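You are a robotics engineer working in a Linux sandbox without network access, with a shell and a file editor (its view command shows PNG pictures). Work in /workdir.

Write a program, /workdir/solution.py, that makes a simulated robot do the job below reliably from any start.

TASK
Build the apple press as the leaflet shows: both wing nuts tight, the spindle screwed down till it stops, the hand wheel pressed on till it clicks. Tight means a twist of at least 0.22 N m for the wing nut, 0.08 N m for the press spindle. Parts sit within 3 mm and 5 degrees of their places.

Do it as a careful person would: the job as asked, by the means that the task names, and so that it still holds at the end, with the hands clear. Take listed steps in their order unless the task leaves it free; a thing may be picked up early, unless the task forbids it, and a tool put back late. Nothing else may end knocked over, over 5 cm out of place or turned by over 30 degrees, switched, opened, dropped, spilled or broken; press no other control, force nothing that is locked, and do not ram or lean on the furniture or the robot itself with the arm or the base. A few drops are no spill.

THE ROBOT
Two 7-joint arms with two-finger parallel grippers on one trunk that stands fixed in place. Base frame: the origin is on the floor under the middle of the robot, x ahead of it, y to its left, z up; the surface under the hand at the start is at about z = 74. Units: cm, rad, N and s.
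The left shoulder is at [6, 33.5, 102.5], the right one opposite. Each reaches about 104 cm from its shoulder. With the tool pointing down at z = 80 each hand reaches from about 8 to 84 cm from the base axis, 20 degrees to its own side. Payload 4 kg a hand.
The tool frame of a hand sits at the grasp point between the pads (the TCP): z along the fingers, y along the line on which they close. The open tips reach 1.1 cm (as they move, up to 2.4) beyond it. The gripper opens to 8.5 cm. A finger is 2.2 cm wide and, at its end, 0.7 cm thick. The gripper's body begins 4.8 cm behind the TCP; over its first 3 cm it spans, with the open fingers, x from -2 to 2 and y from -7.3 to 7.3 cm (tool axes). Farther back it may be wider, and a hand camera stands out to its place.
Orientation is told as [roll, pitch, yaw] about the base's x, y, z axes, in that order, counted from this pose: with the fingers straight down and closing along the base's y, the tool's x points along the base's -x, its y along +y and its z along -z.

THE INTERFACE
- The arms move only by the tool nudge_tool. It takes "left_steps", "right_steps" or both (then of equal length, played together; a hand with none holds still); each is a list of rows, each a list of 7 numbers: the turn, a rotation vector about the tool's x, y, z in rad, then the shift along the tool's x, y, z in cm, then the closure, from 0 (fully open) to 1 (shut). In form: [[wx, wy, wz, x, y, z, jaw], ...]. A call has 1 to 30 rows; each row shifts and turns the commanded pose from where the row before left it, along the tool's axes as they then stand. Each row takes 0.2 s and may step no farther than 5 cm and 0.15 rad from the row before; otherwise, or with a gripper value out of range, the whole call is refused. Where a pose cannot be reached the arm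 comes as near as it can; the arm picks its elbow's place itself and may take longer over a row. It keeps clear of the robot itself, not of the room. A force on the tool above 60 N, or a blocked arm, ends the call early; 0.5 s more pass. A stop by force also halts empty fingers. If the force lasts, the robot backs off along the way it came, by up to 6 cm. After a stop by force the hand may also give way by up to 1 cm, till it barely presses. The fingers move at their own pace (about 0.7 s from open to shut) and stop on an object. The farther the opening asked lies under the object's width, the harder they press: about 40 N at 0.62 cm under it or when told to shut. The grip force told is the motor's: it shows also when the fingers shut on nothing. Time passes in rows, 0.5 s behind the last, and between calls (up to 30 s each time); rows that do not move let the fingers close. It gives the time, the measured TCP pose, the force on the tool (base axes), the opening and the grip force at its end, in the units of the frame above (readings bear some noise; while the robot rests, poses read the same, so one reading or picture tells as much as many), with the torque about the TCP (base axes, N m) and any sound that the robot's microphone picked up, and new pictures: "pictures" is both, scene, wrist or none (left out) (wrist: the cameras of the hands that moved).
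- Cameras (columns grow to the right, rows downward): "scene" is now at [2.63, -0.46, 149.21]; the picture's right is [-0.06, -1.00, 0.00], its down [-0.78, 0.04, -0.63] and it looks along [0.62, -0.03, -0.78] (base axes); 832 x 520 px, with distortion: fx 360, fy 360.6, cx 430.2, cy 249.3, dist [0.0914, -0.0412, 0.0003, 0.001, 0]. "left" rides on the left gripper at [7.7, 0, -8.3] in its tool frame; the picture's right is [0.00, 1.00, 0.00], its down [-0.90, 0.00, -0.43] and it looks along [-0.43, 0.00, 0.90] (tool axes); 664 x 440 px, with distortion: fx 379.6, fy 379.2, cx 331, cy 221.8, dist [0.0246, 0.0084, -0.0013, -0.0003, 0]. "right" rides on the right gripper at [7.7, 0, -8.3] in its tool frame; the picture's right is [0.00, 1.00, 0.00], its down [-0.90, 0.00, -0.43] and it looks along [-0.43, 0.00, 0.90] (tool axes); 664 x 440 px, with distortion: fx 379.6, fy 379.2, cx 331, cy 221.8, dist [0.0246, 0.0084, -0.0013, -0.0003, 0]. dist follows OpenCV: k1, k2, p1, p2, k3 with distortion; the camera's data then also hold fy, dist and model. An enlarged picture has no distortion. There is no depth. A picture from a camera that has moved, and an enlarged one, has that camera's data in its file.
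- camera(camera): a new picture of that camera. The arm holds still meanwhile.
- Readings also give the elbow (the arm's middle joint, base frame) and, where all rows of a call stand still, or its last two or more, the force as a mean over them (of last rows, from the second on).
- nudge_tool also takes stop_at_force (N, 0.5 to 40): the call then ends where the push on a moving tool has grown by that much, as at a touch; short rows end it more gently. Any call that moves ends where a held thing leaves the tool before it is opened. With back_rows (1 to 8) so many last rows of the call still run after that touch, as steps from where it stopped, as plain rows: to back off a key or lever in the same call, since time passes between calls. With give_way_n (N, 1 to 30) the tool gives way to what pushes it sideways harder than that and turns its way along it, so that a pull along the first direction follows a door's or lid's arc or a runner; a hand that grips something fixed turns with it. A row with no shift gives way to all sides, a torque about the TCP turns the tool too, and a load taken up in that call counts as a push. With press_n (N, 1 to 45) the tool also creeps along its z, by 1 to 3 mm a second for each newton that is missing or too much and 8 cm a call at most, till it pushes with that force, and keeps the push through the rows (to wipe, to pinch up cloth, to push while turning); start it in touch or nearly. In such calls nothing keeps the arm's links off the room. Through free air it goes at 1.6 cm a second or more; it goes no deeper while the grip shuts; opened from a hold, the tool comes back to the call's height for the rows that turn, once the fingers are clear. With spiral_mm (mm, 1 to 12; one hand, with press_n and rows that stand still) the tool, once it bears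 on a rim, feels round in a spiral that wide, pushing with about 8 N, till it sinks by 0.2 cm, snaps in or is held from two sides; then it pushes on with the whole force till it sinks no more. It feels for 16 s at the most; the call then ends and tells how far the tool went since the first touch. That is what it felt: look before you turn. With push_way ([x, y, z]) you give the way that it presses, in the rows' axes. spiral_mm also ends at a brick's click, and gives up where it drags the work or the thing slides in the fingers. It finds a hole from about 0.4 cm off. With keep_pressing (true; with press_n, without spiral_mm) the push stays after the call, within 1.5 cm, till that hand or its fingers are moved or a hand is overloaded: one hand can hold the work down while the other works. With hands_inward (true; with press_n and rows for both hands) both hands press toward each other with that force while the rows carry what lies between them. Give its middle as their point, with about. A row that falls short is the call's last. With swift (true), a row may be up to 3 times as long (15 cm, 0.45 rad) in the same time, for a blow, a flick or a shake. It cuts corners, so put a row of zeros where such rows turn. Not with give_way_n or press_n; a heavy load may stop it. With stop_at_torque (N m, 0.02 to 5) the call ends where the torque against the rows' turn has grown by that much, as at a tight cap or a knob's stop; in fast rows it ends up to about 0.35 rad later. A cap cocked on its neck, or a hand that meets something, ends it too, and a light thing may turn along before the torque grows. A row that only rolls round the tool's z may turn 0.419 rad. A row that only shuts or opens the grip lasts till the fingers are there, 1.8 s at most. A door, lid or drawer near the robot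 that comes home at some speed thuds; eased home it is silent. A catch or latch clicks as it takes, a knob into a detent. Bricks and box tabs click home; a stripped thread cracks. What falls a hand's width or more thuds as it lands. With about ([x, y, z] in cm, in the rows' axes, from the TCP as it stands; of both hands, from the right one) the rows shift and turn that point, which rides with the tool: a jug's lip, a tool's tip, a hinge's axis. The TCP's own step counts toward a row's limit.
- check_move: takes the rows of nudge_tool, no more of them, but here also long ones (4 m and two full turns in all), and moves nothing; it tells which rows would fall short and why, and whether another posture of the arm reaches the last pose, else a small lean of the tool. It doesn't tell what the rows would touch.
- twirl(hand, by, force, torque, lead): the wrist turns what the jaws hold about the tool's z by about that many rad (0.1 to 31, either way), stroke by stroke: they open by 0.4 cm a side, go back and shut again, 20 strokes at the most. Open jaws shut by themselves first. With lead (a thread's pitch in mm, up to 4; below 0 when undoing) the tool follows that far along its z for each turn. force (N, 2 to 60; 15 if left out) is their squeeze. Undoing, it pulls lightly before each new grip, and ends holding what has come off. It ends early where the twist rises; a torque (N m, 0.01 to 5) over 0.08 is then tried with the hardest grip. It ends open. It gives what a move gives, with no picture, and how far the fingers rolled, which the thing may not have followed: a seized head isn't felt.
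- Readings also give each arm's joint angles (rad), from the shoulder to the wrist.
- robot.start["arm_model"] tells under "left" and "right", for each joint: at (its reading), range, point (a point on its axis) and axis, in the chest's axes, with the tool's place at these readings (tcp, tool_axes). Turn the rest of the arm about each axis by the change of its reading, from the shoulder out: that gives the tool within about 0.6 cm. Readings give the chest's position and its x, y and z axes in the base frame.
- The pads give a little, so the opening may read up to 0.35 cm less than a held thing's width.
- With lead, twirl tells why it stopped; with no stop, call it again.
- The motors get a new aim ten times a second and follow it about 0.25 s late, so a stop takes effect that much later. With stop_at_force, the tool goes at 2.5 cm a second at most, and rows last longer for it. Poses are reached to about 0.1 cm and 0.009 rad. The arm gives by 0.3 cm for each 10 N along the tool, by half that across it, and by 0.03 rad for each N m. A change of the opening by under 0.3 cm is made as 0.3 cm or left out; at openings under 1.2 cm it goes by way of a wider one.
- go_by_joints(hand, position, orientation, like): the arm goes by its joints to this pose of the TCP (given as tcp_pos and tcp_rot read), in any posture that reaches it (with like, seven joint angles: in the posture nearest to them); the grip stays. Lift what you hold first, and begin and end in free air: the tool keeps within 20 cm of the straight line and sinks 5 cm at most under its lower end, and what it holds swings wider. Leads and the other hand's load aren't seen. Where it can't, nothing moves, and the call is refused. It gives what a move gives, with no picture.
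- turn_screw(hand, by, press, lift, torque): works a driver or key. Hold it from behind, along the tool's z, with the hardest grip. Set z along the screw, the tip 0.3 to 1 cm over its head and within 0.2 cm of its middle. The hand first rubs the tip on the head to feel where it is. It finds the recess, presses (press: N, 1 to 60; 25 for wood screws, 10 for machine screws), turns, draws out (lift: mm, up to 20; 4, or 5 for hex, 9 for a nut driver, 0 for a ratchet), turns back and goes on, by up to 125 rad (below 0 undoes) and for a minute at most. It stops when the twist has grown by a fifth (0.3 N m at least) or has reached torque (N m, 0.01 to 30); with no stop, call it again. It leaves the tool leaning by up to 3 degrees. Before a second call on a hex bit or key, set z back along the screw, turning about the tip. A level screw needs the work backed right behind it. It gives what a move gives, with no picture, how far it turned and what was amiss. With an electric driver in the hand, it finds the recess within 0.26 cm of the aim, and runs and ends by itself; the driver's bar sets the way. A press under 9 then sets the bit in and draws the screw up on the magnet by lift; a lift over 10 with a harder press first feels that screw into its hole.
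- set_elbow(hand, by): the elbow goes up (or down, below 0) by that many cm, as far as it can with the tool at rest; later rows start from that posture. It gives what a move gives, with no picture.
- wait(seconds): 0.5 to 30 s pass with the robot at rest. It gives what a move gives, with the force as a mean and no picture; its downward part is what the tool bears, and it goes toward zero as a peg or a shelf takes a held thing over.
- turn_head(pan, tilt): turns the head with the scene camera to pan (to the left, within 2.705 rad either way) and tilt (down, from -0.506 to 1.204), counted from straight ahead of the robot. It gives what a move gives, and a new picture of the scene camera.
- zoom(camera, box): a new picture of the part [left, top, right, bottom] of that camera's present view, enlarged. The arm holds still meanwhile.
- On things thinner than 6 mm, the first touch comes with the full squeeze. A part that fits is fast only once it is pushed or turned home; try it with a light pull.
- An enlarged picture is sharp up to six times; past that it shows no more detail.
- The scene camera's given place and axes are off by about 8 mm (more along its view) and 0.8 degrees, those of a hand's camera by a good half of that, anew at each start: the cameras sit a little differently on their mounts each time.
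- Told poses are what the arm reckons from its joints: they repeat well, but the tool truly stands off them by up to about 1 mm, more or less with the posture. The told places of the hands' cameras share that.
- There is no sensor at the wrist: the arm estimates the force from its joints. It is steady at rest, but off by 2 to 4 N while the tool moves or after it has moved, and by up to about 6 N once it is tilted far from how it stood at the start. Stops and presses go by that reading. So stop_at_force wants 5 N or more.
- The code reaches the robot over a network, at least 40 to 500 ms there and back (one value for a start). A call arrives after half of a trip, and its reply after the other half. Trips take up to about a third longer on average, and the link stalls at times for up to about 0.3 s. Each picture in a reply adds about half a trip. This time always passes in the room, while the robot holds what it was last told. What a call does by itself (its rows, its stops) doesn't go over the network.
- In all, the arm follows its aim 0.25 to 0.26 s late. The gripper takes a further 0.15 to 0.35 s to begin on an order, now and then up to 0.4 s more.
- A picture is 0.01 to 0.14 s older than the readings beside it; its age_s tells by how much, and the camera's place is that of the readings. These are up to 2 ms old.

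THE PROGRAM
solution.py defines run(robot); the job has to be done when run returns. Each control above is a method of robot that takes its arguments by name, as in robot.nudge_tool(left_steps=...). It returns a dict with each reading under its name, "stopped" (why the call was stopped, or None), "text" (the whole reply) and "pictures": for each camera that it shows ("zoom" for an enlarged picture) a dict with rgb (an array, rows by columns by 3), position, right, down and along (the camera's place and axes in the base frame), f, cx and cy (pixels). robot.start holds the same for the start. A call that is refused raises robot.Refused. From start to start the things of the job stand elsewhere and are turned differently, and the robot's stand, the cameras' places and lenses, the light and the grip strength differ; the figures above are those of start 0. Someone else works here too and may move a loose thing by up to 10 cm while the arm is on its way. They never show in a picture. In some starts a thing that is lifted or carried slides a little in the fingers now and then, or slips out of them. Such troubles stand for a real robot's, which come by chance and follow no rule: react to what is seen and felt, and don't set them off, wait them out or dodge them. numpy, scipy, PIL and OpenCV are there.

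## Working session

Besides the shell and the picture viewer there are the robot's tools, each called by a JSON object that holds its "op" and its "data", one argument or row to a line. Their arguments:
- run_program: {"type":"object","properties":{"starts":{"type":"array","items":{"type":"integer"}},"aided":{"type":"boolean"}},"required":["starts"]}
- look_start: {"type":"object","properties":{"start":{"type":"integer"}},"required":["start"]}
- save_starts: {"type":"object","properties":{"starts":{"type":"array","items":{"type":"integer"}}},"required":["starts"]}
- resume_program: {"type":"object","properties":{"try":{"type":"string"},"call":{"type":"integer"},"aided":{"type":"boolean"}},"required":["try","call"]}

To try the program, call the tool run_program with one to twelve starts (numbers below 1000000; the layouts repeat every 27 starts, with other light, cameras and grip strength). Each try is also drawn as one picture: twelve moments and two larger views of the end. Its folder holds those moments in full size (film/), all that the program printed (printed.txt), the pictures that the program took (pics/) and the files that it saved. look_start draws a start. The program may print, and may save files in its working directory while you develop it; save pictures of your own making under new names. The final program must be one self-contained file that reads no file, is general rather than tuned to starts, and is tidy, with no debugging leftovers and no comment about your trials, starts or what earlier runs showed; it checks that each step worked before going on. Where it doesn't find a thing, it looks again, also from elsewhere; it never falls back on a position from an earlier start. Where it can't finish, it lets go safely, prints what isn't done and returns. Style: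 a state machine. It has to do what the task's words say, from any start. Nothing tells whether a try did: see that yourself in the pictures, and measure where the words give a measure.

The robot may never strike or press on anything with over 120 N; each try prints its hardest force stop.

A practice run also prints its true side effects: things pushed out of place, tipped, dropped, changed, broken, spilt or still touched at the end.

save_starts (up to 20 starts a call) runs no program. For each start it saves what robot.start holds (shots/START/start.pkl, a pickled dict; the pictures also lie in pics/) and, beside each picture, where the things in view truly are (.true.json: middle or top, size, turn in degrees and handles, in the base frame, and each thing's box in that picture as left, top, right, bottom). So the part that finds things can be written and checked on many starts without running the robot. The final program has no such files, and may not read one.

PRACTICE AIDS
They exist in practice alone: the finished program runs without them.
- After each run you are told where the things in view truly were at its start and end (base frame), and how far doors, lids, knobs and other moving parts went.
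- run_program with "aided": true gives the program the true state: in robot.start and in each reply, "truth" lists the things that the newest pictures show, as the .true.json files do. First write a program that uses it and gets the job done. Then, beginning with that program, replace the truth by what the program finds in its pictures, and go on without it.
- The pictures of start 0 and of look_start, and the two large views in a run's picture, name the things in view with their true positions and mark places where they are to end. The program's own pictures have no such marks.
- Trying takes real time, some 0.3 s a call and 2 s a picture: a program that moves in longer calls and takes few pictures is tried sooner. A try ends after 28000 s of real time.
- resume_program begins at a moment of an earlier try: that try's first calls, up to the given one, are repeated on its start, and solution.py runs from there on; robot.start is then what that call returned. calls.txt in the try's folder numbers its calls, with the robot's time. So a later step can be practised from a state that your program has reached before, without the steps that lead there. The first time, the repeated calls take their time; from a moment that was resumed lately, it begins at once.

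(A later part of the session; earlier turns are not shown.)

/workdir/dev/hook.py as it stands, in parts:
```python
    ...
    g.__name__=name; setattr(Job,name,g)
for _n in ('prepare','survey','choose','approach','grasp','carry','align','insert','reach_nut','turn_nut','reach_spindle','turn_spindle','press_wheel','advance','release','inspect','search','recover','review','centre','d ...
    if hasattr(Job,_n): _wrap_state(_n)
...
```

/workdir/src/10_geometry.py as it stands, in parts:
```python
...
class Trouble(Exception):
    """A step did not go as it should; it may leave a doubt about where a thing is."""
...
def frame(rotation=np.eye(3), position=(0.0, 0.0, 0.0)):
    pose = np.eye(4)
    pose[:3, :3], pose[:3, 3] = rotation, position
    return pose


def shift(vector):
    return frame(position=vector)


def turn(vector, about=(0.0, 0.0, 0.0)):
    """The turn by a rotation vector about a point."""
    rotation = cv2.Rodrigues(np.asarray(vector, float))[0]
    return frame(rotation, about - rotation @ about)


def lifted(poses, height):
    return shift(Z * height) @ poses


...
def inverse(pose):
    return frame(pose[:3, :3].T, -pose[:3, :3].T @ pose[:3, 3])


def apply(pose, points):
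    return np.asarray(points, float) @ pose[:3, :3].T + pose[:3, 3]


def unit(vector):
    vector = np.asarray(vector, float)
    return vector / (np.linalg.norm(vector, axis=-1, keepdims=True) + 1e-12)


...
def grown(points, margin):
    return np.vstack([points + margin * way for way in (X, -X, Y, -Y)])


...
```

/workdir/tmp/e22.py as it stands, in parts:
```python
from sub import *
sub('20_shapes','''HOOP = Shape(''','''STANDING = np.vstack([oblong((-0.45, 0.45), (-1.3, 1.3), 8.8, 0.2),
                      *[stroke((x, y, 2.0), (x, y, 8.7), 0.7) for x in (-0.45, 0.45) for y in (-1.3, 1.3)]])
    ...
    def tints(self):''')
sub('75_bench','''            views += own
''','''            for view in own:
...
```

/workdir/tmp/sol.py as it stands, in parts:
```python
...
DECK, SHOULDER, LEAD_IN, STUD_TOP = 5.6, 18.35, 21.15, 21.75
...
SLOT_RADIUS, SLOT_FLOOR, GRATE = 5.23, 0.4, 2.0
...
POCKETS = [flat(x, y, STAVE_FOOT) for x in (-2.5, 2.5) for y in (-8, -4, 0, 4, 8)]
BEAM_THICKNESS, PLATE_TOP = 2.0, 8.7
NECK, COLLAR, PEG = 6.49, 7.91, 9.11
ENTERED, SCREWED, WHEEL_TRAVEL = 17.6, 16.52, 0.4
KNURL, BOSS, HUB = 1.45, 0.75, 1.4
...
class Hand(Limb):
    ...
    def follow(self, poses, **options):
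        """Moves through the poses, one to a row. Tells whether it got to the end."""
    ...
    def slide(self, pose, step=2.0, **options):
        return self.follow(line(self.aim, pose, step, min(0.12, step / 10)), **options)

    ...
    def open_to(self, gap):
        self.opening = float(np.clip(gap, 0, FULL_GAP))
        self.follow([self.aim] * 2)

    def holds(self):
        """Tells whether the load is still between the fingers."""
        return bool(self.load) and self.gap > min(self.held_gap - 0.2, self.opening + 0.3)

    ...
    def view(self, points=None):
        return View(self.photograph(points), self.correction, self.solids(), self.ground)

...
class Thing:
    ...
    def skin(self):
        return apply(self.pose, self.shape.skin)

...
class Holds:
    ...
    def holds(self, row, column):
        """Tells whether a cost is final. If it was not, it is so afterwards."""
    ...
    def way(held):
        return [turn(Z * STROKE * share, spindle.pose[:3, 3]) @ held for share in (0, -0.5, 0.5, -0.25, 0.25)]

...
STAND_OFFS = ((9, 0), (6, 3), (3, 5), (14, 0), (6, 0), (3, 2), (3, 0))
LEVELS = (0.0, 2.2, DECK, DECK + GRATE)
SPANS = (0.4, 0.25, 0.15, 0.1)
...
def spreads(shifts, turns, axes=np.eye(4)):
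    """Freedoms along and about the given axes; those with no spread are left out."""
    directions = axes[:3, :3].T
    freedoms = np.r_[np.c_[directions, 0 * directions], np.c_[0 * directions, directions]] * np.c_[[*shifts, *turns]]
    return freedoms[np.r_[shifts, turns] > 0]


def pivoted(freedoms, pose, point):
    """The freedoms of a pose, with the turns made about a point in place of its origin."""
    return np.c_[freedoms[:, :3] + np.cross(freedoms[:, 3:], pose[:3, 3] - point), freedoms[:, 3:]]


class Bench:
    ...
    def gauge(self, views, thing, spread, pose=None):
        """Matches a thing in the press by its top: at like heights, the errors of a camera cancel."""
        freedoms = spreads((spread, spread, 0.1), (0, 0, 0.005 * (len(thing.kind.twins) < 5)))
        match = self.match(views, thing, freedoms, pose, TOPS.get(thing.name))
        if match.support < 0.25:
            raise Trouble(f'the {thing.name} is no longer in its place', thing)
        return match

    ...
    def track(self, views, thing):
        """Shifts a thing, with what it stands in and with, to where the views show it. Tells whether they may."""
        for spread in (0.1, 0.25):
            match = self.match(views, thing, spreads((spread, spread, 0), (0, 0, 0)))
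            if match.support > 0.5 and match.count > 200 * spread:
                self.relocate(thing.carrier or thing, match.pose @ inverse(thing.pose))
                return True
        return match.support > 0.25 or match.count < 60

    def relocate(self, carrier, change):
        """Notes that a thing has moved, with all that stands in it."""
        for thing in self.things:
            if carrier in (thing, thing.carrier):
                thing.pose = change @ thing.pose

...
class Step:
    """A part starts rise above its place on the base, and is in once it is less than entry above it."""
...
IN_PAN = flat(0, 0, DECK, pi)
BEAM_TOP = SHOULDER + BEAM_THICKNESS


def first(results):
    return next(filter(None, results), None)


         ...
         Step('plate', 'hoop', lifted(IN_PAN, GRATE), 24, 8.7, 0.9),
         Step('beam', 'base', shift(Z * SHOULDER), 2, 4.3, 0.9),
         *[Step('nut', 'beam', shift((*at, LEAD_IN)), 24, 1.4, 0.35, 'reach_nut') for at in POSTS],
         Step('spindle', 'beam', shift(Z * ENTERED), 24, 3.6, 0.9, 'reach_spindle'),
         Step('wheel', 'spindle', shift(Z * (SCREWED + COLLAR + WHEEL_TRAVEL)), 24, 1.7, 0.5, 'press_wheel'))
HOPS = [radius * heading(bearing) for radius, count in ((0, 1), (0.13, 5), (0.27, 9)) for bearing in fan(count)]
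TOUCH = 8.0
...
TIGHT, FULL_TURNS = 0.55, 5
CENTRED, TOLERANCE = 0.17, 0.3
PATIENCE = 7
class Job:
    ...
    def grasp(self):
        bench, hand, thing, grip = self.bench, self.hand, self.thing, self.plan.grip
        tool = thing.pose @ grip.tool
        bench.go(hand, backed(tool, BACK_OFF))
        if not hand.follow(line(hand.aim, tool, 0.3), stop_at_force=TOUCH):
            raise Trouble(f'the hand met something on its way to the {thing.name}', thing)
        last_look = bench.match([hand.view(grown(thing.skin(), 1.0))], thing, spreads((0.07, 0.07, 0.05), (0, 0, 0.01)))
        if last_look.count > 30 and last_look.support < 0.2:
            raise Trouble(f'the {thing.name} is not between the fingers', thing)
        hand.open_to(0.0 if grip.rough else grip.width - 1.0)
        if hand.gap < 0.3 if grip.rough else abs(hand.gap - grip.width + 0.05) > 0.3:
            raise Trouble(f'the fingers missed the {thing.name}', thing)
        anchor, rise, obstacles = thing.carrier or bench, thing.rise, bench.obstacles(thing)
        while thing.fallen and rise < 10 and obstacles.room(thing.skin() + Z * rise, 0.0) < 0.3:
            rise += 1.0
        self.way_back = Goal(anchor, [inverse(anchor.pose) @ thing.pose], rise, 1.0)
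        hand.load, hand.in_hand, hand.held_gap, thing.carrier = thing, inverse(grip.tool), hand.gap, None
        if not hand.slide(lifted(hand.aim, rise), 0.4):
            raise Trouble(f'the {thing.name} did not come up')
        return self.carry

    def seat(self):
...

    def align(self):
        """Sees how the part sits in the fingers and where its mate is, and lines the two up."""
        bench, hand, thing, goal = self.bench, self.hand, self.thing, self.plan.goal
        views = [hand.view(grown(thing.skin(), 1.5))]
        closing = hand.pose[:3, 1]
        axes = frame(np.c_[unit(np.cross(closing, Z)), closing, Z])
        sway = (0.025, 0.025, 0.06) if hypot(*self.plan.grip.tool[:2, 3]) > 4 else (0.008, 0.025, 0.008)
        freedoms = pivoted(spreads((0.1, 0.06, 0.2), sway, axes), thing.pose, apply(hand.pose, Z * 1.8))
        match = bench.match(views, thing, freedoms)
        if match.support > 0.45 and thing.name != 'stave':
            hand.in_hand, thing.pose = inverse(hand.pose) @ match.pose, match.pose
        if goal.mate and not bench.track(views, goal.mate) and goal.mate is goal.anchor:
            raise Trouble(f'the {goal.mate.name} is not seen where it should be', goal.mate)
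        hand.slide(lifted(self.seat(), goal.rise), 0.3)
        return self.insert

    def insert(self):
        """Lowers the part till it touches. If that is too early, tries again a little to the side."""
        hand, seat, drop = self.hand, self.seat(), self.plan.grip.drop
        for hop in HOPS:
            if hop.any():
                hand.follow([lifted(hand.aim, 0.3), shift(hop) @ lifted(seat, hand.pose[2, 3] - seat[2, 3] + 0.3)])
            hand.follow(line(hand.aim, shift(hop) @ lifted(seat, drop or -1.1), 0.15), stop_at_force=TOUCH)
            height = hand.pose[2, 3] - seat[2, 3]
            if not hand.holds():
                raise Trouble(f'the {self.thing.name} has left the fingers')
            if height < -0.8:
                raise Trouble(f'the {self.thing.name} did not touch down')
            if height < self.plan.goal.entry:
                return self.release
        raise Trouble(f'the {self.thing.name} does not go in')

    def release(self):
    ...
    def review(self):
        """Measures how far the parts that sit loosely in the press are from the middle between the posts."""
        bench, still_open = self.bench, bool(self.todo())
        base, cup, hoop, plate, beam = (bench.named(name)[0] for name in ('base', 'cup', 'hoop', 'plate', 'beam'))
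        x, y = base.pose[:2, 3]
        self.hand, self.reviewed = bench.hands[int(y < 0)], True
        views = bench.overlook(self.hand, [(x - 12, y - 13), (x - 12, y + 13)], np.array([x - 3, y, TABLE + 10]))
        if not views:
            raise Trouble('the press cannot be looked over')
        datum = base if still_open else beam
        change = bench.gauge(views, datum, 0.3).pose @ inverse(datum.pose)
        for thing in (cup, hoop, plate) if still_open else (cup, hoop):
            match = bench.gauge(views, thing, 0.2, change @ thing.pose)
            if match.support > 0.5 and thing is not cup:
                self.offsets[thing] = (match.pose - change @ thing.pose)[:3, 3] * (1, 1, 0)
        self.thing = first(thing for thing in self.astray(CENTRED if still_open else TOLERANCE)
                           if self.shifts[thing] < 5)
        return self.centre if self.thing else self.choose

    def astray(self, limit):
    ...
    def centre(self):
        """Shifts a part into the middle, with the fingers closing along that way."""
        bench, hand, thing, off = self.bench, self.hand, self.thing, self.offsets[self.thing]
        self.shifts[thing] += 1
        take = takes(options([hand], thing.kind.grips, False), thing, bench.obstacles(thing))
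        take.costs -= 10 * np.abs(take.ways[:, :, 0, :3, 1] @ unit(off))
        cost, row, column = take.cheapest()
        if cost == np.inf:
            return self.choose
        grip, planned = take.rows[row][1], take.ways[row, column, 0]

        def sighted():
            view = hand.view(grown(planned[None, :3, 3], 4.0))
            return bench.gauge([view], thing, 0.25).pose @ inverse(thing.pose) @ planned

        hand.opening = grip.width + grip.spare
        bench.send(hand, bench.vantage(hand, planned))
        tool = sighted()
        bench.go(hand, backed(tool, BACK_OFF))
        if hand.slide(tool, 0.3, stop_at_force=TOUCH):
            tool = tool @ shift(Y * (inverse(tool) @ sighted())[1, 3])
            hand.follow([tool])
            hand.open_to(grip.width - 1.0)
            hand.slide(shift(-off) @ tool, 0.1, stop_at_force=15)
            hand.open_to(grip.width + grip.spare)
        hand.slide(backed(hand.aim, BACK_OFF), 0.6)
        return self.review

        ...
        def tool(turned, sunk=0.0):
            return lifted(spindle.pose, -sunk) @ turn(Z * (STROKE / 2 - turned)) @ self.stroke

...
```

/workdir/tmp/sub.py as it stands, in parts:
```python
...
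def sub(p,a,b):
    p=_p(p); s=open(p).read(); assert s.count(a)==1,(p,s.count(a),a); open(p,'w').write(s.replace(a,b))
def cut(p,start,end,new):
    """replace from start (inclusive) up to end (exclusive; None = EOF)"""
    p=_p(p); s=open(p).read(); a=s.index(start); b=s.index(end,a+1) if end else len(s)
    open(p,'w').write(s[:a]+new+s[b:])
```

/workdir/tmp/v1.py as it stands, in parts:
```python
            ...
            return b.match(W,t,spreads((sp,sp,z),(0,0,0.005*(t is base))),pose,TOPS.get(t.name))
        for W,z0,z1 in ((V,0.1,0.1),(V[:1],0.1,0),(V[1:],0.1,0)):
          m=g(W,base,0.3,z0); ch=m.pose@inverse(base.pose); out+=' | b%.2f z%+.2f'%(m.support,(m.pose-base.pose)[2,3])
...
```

```bash
cd /workdir/tmp && cat > e25.py <<'E'
from sub import *
# track: the wide search has to be clearly better
cut('75_bench','        for spread in (0.1, 0.25):','    def relocate','''        def within(spread):
            return self.match(views, thing, spreads((spread, spread, 0), (0, 0, 0)))

        match = widest = within(0.1)
        if match.support <= 0.5 or match.count <= 20:
            widest = within(0.25)
            if widest.support > max(0.5, match.support + 0.2) and widest.count > 50:
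                match = widest
        if match.support > 0.4 and match.count > 20:
            self.relocate(thing.carrier or thing, match.pose @ inverse(thing.pose))
            return True
        return widest.support > 0.25 or widest.count < 60

''')
sub('85_job',"Step('wheel', 'spindle',","Step('wheel', 'beam',")
sub('85_job',"2, 4.3, 0.9)","2, 4.3, 0.4)")
# a part that does not come up is let go where it is
sub('85_job','''        hand.load, hand.in_hand, hand.held_gap, thing.carrier = thing, inverse(grip.tool), hand.gap, None
        if not hand.slide(lifted(hand.aim, rise), 0.4):
            raise Trouble(f'the {thing.name} did not come up')
        return self.carry
''','''        hand.load, hand.in_hand, hand.held_gap = thing, inverse(grip.tool), hand.gap
        if not hand.slide(lifted(hand.aim, rise), 0.4) and hand.holds():
            hand.slide(tool, 0.2, stop_at_force=TOUCH)
            hand.load = None
            raise Trouble(f'the {thing.name} did not come up', thing)
        thing.carrier = None
        return self.carry
''')
# look at the load
cut('85_job','    def align(self):','        if match.support > 0.45 and thing.name','''    def match_load(self, views, shifts, turns, swing=0.0):
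        """Matches the held part, free to slide and to turn between the pads, and swung about their axis."""
        closing, pads = self.hand.pose[:3, 1], apply(self.hand.pose, Z * 1.8)
        axes, pose = frame(np.c_[unit(np.cross(closing, Z)), closing, Z]), turn(closing * swing, pads) @ self.thing.pose
        return self.bench.match(views, self.thing, pivoted(spreads(shifts, turns, axes), pose, pads), pose)

    def align(self):
        """Sees how the part sits in the fingers and where its mate is, and lines the two up."""
        bench, hand, thing, goal = self.bench, self.hand, self.thing, self.plan.goal
        views = [hand.view(grown(thing.skin(), 1.5))]
        sway = (0.025, 0.025, 0.06) if hypot(*self.plan.grip.tool[:2, 3]) > 4 else (0.008, 0.025, 0.008)
        match = self.match_load(views, (0.1, 0.06, 0.2), sway)
''')
sub('85_job','''                return self.release
        raise Trouble(f'the {self.thing.name} does not go in')
''','''                return self.verify if self.plan.goal.final and self.step.fasten else self.release
        raise Trouble(f'the {self.thing.name} does not go in')

    def verify(self):
        """Looks whether the part has gone in, or has only given way by turning between the fingers."""
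        views = [self.hand.view(grown(self.thing.skin(), 1.5))]
        straight, *swung = (self.match_load(views, (0.08, 0.03, 0.08), (0, 0.04, 0), swing).support
                            for swing in (0.0, -0.3, 0.3, -0.55, 0.55, -0.8, 0.8))
        if straight < max(swung) - 0.1:
            raise Trouble(f'the {self.thing.name} has turned between the fingers')
        return self.release
''')
# review: each picture by itself
cut('85_job','        datum = base if still_open else beam','        self.thing = first(thing for thing in self.astray','''        datum = base if still_open else beam
        bench.gauge(views, cup, 0.25)
        changes = [bench.gauge([view], datum, 0.3).pose @ inverse(datum.pose) for view in views]
        for thing in (hoop, plate) if still_open else (hoop,):
            matches = [bench.gauge([view], thing, 0.2, change @ thing.pose) for view, change in zip(views, changes)]
            offsets = [(match.pose - change @ thing.pose)[:3, 3] * (1, 1, 0)
                       for match, change in zip(matches, changes) if match.support > 0.5]
            if offsets:
                self.offsets[thing] = np.mean(offsets, 0)
''')
sub('85_job','CENTRED, TOLERANCE = 0.17, 0.3','CENTRED, TOLERANCE = 0.19, 0.3')
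# centre: allow for what the closing fingers have done
sub('85_job','''            tool = tool @ shift(Y * (inverse(tool) @ sighted())[1, 3])
            hand.follow([tool])
            hand.open_to(grip.width - 1.0)
            hand.slide(shift(-off) @ tool, 0.1, stop_at_force=15)
            hand.open_to(grip.width + grip.spare)
''','''            before = sighted()
            hand.follow([tool @ shift(Y * (inverse(tool) @ before)[1, 3])])
            hand.open_to(grip.width - 1.0)
            try:
                nudged = (sighted() - before)[:3, 3] * (1, 1, 0)
                hand.slide(shift(-off - nudged) @ hand.aim, 0.1, stop_at_force=15)
            finally:
                hand.open_to(grip.width + grip.spare)
''')
sub('85_job','"""Shifts a part into the middle, with the fingers closing along that way."""','"""Shifts a part into the middle, allowing for how far the closing fingers have nudged it."""')
# hunt on top of the press
sub('85_job','BEAM_TOP = SHOULDER + BEAM_THICKNESS\n','')
sub('20_shapes','BEAM_THICKNESS, PLATE_TOP = 2.0, 8.7\n','BEAM_THICKNESS, PLATE_TOP = 2.0, 8.7\nHOOP_TOP, BEAM_TOP = DECK + 9.8, SHOULDER + BEAM_THICKNESS\n')
sub('75_bench','LEVELS = (0.0, 2.2, DECK, DECK + GRATE)','LEVELS = (0.0, 2.2, DECK, DECK + GRATE, HOOP_TOP, BEAM_TOP)')
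E
python3 e25.py && cd .. && sed -i "s/'align','insert',/'align','insert','verify',/" dev/hook.py && python3 build.py --lib && grep -n "def turn\|def hidden\|def line" -A8 src/10_geometry.py | head -50; cat dev/inj.py
```

```text
43:def turn(vector, about=(0.0, 0.0, 0.0)):
44-    """The turn by a rotation vector about a point."""
45-    rotation = cv2.Rodrigues(np.asarray(vector, float))[0]
46-    return frame(rotation, about - rotation @ about)
47-
48-
49-def lifted(poses, height):
50-    return shift(Z * height) @ poses
51-
--
86:def turn_between(a, b):
87-    """The rotation vector, in base axes, that takes the axes of a to those of b."""
88-    return Rotation.from_matrix(b[:3, :3] @ a[:3, :3].T).as_rotvec()
89-
90-
91-def distance(a, b):
92-    return float(np.linalg.norm(a[:3, 3] - b[:3, 3]))
93-
94-
--
108:def line(a, b, step=3.0, swing=0.12):
109-    """Evenly spaced poses after a, up to and with b."""
110-    count = max(1, ceil(distance(a, b) / step), ceil(angle(a, b) / swing))
111-    return [blend(a, b, k / count) for k in range(1, count + 1)]
112-
113-
114-# --------------------------------------------------------------------------------- solids
115-
116-class Solid(namedtuple('Solid', 'pose half bore')):
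--
193:def hidden(solids, points, eye):
194-    mask = np.zeros(len(points), bool)
195-    for solid in solids:
196-        mask |= solid.hides(points, eye)
197-    return mask
198-
199-
200-class Obstacles:
201-    """Solids to keep clear of, and the table under them."""
# dev: drops parts on purpose, skips the screwing
import random as _rnd
_RATE={'stave':0.1,'cup':0.0,'pan':0.0,'hoop':0.7,'plate':0.7,'beam':0.7,'nut':0.8,'spindle':1.0,'wheel':1.0}
PATIENCE=4
_carry=Job.carry
def carry(s):
    if not hasattr(_rnd,'_dropped'): _rnd._dropped=set(); _rnd.seed(str(s.robot.start['left_tcp_pos'])+str(s.bench.things[0].pose[:3,3].round(2)))
    h=s.hand
    if s.step not in _rnd._dropped and s.plan.goal is not s.way_back:
        _rnd._dropped.add(s.step)
        st=s.bench.route(h,lifted(s.seat(),s.plan.goal.rise))
        if st and _rnd.random()<_RATE[s.thing.name]:
            P=[p for q in st for p in q]; z0=h.aim[2,3]-s.way_back.rise
            lo=next((i for i,p in enumerate(P) if p[2,3]>z0+6),0); k=lo if _rnd.random()<0.4 else _rnd.randint(lo,max(lo,len(P)-4))
            if k>0: h.follow(P[:k])
            o=h.opening; h.opening=min(8.5,h.gap+1.2); h.follow(P[k:k+2]+[P[k:k+2][-1]]*2); h.open_to(o)
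            note('## DROP',s.thing.name,s.thing.skin().mean(0),'gap',h.gap)
            if not h.holds(): raise Trouble('dropped')
    return _carry(s)
Job.carry=carry
def reach_nut(s): return s.advance
def reach_spindle(s): return s.advance
Job.reach_nut=reach_nut; Job.reach_spindle=reach_spindle
_STOP=lambda s,name: name=='insert' and s.thing.name=='wheel' and s.plan.goal.final
_MOST=1100
```

```bash
cd /workdir && sed -i 's/((V,0.1,0.1),(V\[:1\],0.1,0),(V\[1:\],0.1,0))/((V[:1],0.1,0.1),(V[1:],0.1,0.1))/' tmp/v1.py; export OMP_NUM_THREADS=1 OPENBLAS_NUM_THREADS=1; (python3 tmp/v1.py 029 > tmp/o1.txt 2>&1 &  python3 tmp/v1.py 037_start142 > tmp/o2.txt 2>&1; wait); cat tmp/o1.txt tmp/o2.txt; python3 tmp/pm.py 035_start142 575 610; sed -n '1,3p' runs/035_start142/calls.txt; ls runs/035_start142/pics | tail -3;  ls runs/037_start148/dbg | grep -E "align|insert" | tail -14 | tr '\n' ' '
```

```text
114 357 ((-0.1, 0.1), (-0.1, 0.1))  | b0.80 z-0.18 h0.93 [-0.12 +0.05] p0.81 [-0.16 +0.06] | b0.68 z-0.08 h0.94 [-0.11 +0.16] p0.84 [-0.14 +0.12]
114 383 ((-0.1, 0.1), (-0.1, 0.1))  | b0.79 z-0.13 h0.94 [-0.12 +0.05] p0.86 [-0.14 +0.08] | b0.68 z-0.11 h0.92 [-0.11 +0.16] p0.89 [-0.18 +0.17]
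115 352 ((0.2, 0), (0.3, 0))  | b0.78 z-0.04 h0.95 [+0.12 -0.09] p0.85 [+0.24 -0.08] | b0.69 z-0.12 h0.96 [+0.12 +0.04] p0.80 [+0.34 -0.09]
116 309 ((0.1, 0), (9, 9))  | b0.85 z-0.12 h0.94 [+0.10 -0.07] p0.92 [+0.28 -0.10] | b0.63 z-0.04 h0.92 [+0.10 +0.05] p0.81 [+0.30 -0.00]
116 323 ((0.1, 0), (9, 9))  | b0.83 z-0.12 h0.93 [+0.10 -0.08] p0.89 [+0.09 -0.05] | b0.62 z-0.03 h0.93 [+0.09 +0.05] p0.88 [+0.06 +0.05]
117 303 ((0.1, -0.2), (0.2, -0.3))  | b0.81 z-0.04 h0.96 [+0.05 -0.23] p0.85 [+0.21 -0.27] | b0.74 z-0.08 h0.98 [+0.06 -0.09] p0.87 [+0.27 -0.30]
118 332 ((0.1, 0.1), (0.1, 0))  | b0.80 z-0.07 h0.96 [+0.03 -0.05] p0.90 [+0.06 -0.05] | b0.69 z-0.02 h0.94 [+0.04 +0.11] p0.83 [+0.07 +0.06]
119 307 ((0.1, 0.2), (0.1, 0.1))  | b0.79 z-0.19 h0.94 [+0.05 +0.08] p0.90 [+0.10 -0.03] | b0.70 z-0.17 h0.96 [+0.06 +0.16] p0.88 [+0.08 +0.10]
120 304 ((0.1, 0), (0.3, -0.1))  | b0.77 z-0.05 h0.94 [+0.13 -0.12] p0.83 [+0.24 -0.18] | b0.68 z-0.14 h0.97 [+0.12 -0.01] p0.87 [+0.18 -0.04]
121 347 ((0.1, -0.1), (0.2, -0.1))  | b0.77 z-0.16 h0.95 [+0.11 -0.17] p0.87 [+0.16 -0.15] | b0.79 z-0.09 h0.91 [+0.12 -0.02] p0.79 [+0.07 -0.03]
142 378   | b0.81 z-0.30 h0.95 [+0.21 -0.14] p0.90 [+0.22 -0.10] | b0.63 z-0.34 h0.98 [+0.04 +0.02] p0.77 [+0.19 -0.08]
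142 393   | b0.80 z-0.29 h0.95 [+0.20 -0.14] p0.79 [-0.09 -0.02] | b0.65 z-0.30 h0.98 [+0.05 +0.01] p0.83 [-0.12 -0.01]
142 408   | b0.81 z-0.34 h0.92 [+0.20 +0.10] p0.90 [-0.10 -0.03] | b0.65 z-0.28 h0.98 [+0.04 +0.25] p0.74 [-0.13 -0.04]
142 423   | b0.84 z-0.33 h0.95 [+0.20 +0.09] p0.83 [+0.05 +0.04] | b0.63 z-0.25 h0.96 [+0.04 +0.25] p0.76 [-0.00 +0.06]
142 438   | b0.71 z-0.08 h0.96 [+0.02 -0.02] p0.85 [-0.03 -0.07] | b0.68 z-0.22 h0.97 [-0.21 +0.12] p0.72 [+0.01 +0.04]
142 453   | b0.68 z-0.14 h0.95 [+0.29 +0.12] p0.81 [-0.04 -0.06] | b0.62 z-0.10 h0.96 [+0.09 +0.27] p0.76 [+0.04 +0.05]
142 471   | b0.72 z-0.09 h0.94 [+0.53 +0.27] p0.82 [-0.04 -0.05] | b0.66 z-0.22 h0.96 [+0.30 +0.40] p0.81 [-0.01 +0.03]
142 486   | b0.83 z-0.32 h0.96 [+0.15 +0.44] p0.83 [+0.04 +0.05] | b0.64 z-0.23 h0.98 [-0.02 +0.62] p0.77 [+0.01 +0.05]
142 557   | b0.01 z-0.00 h0.06 [-0.08 +0.03] p0.14 [+0.07 -0.08] | b0.02 z-0.03 h0.06 [+0.24 -0.01] p0.22 [-0.43 +0.09]
10
1 1.3 s nudge_tool
2 2.1 s nudge_tool
3 9.3 s go_by_joints
785_right.png
787_right.json
787_right.png
0391_align.snap 0393_insert.snap 0571_align.snap 0573_insert.snap 0594_align.snap 0596_insert.snap 0774_align.snap 0776_insert.snap 0979_align.snap 0981_insert.snap 1014_align.snap 1016_insert.snap 1051_align.snap 1053_insert.snap 
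```

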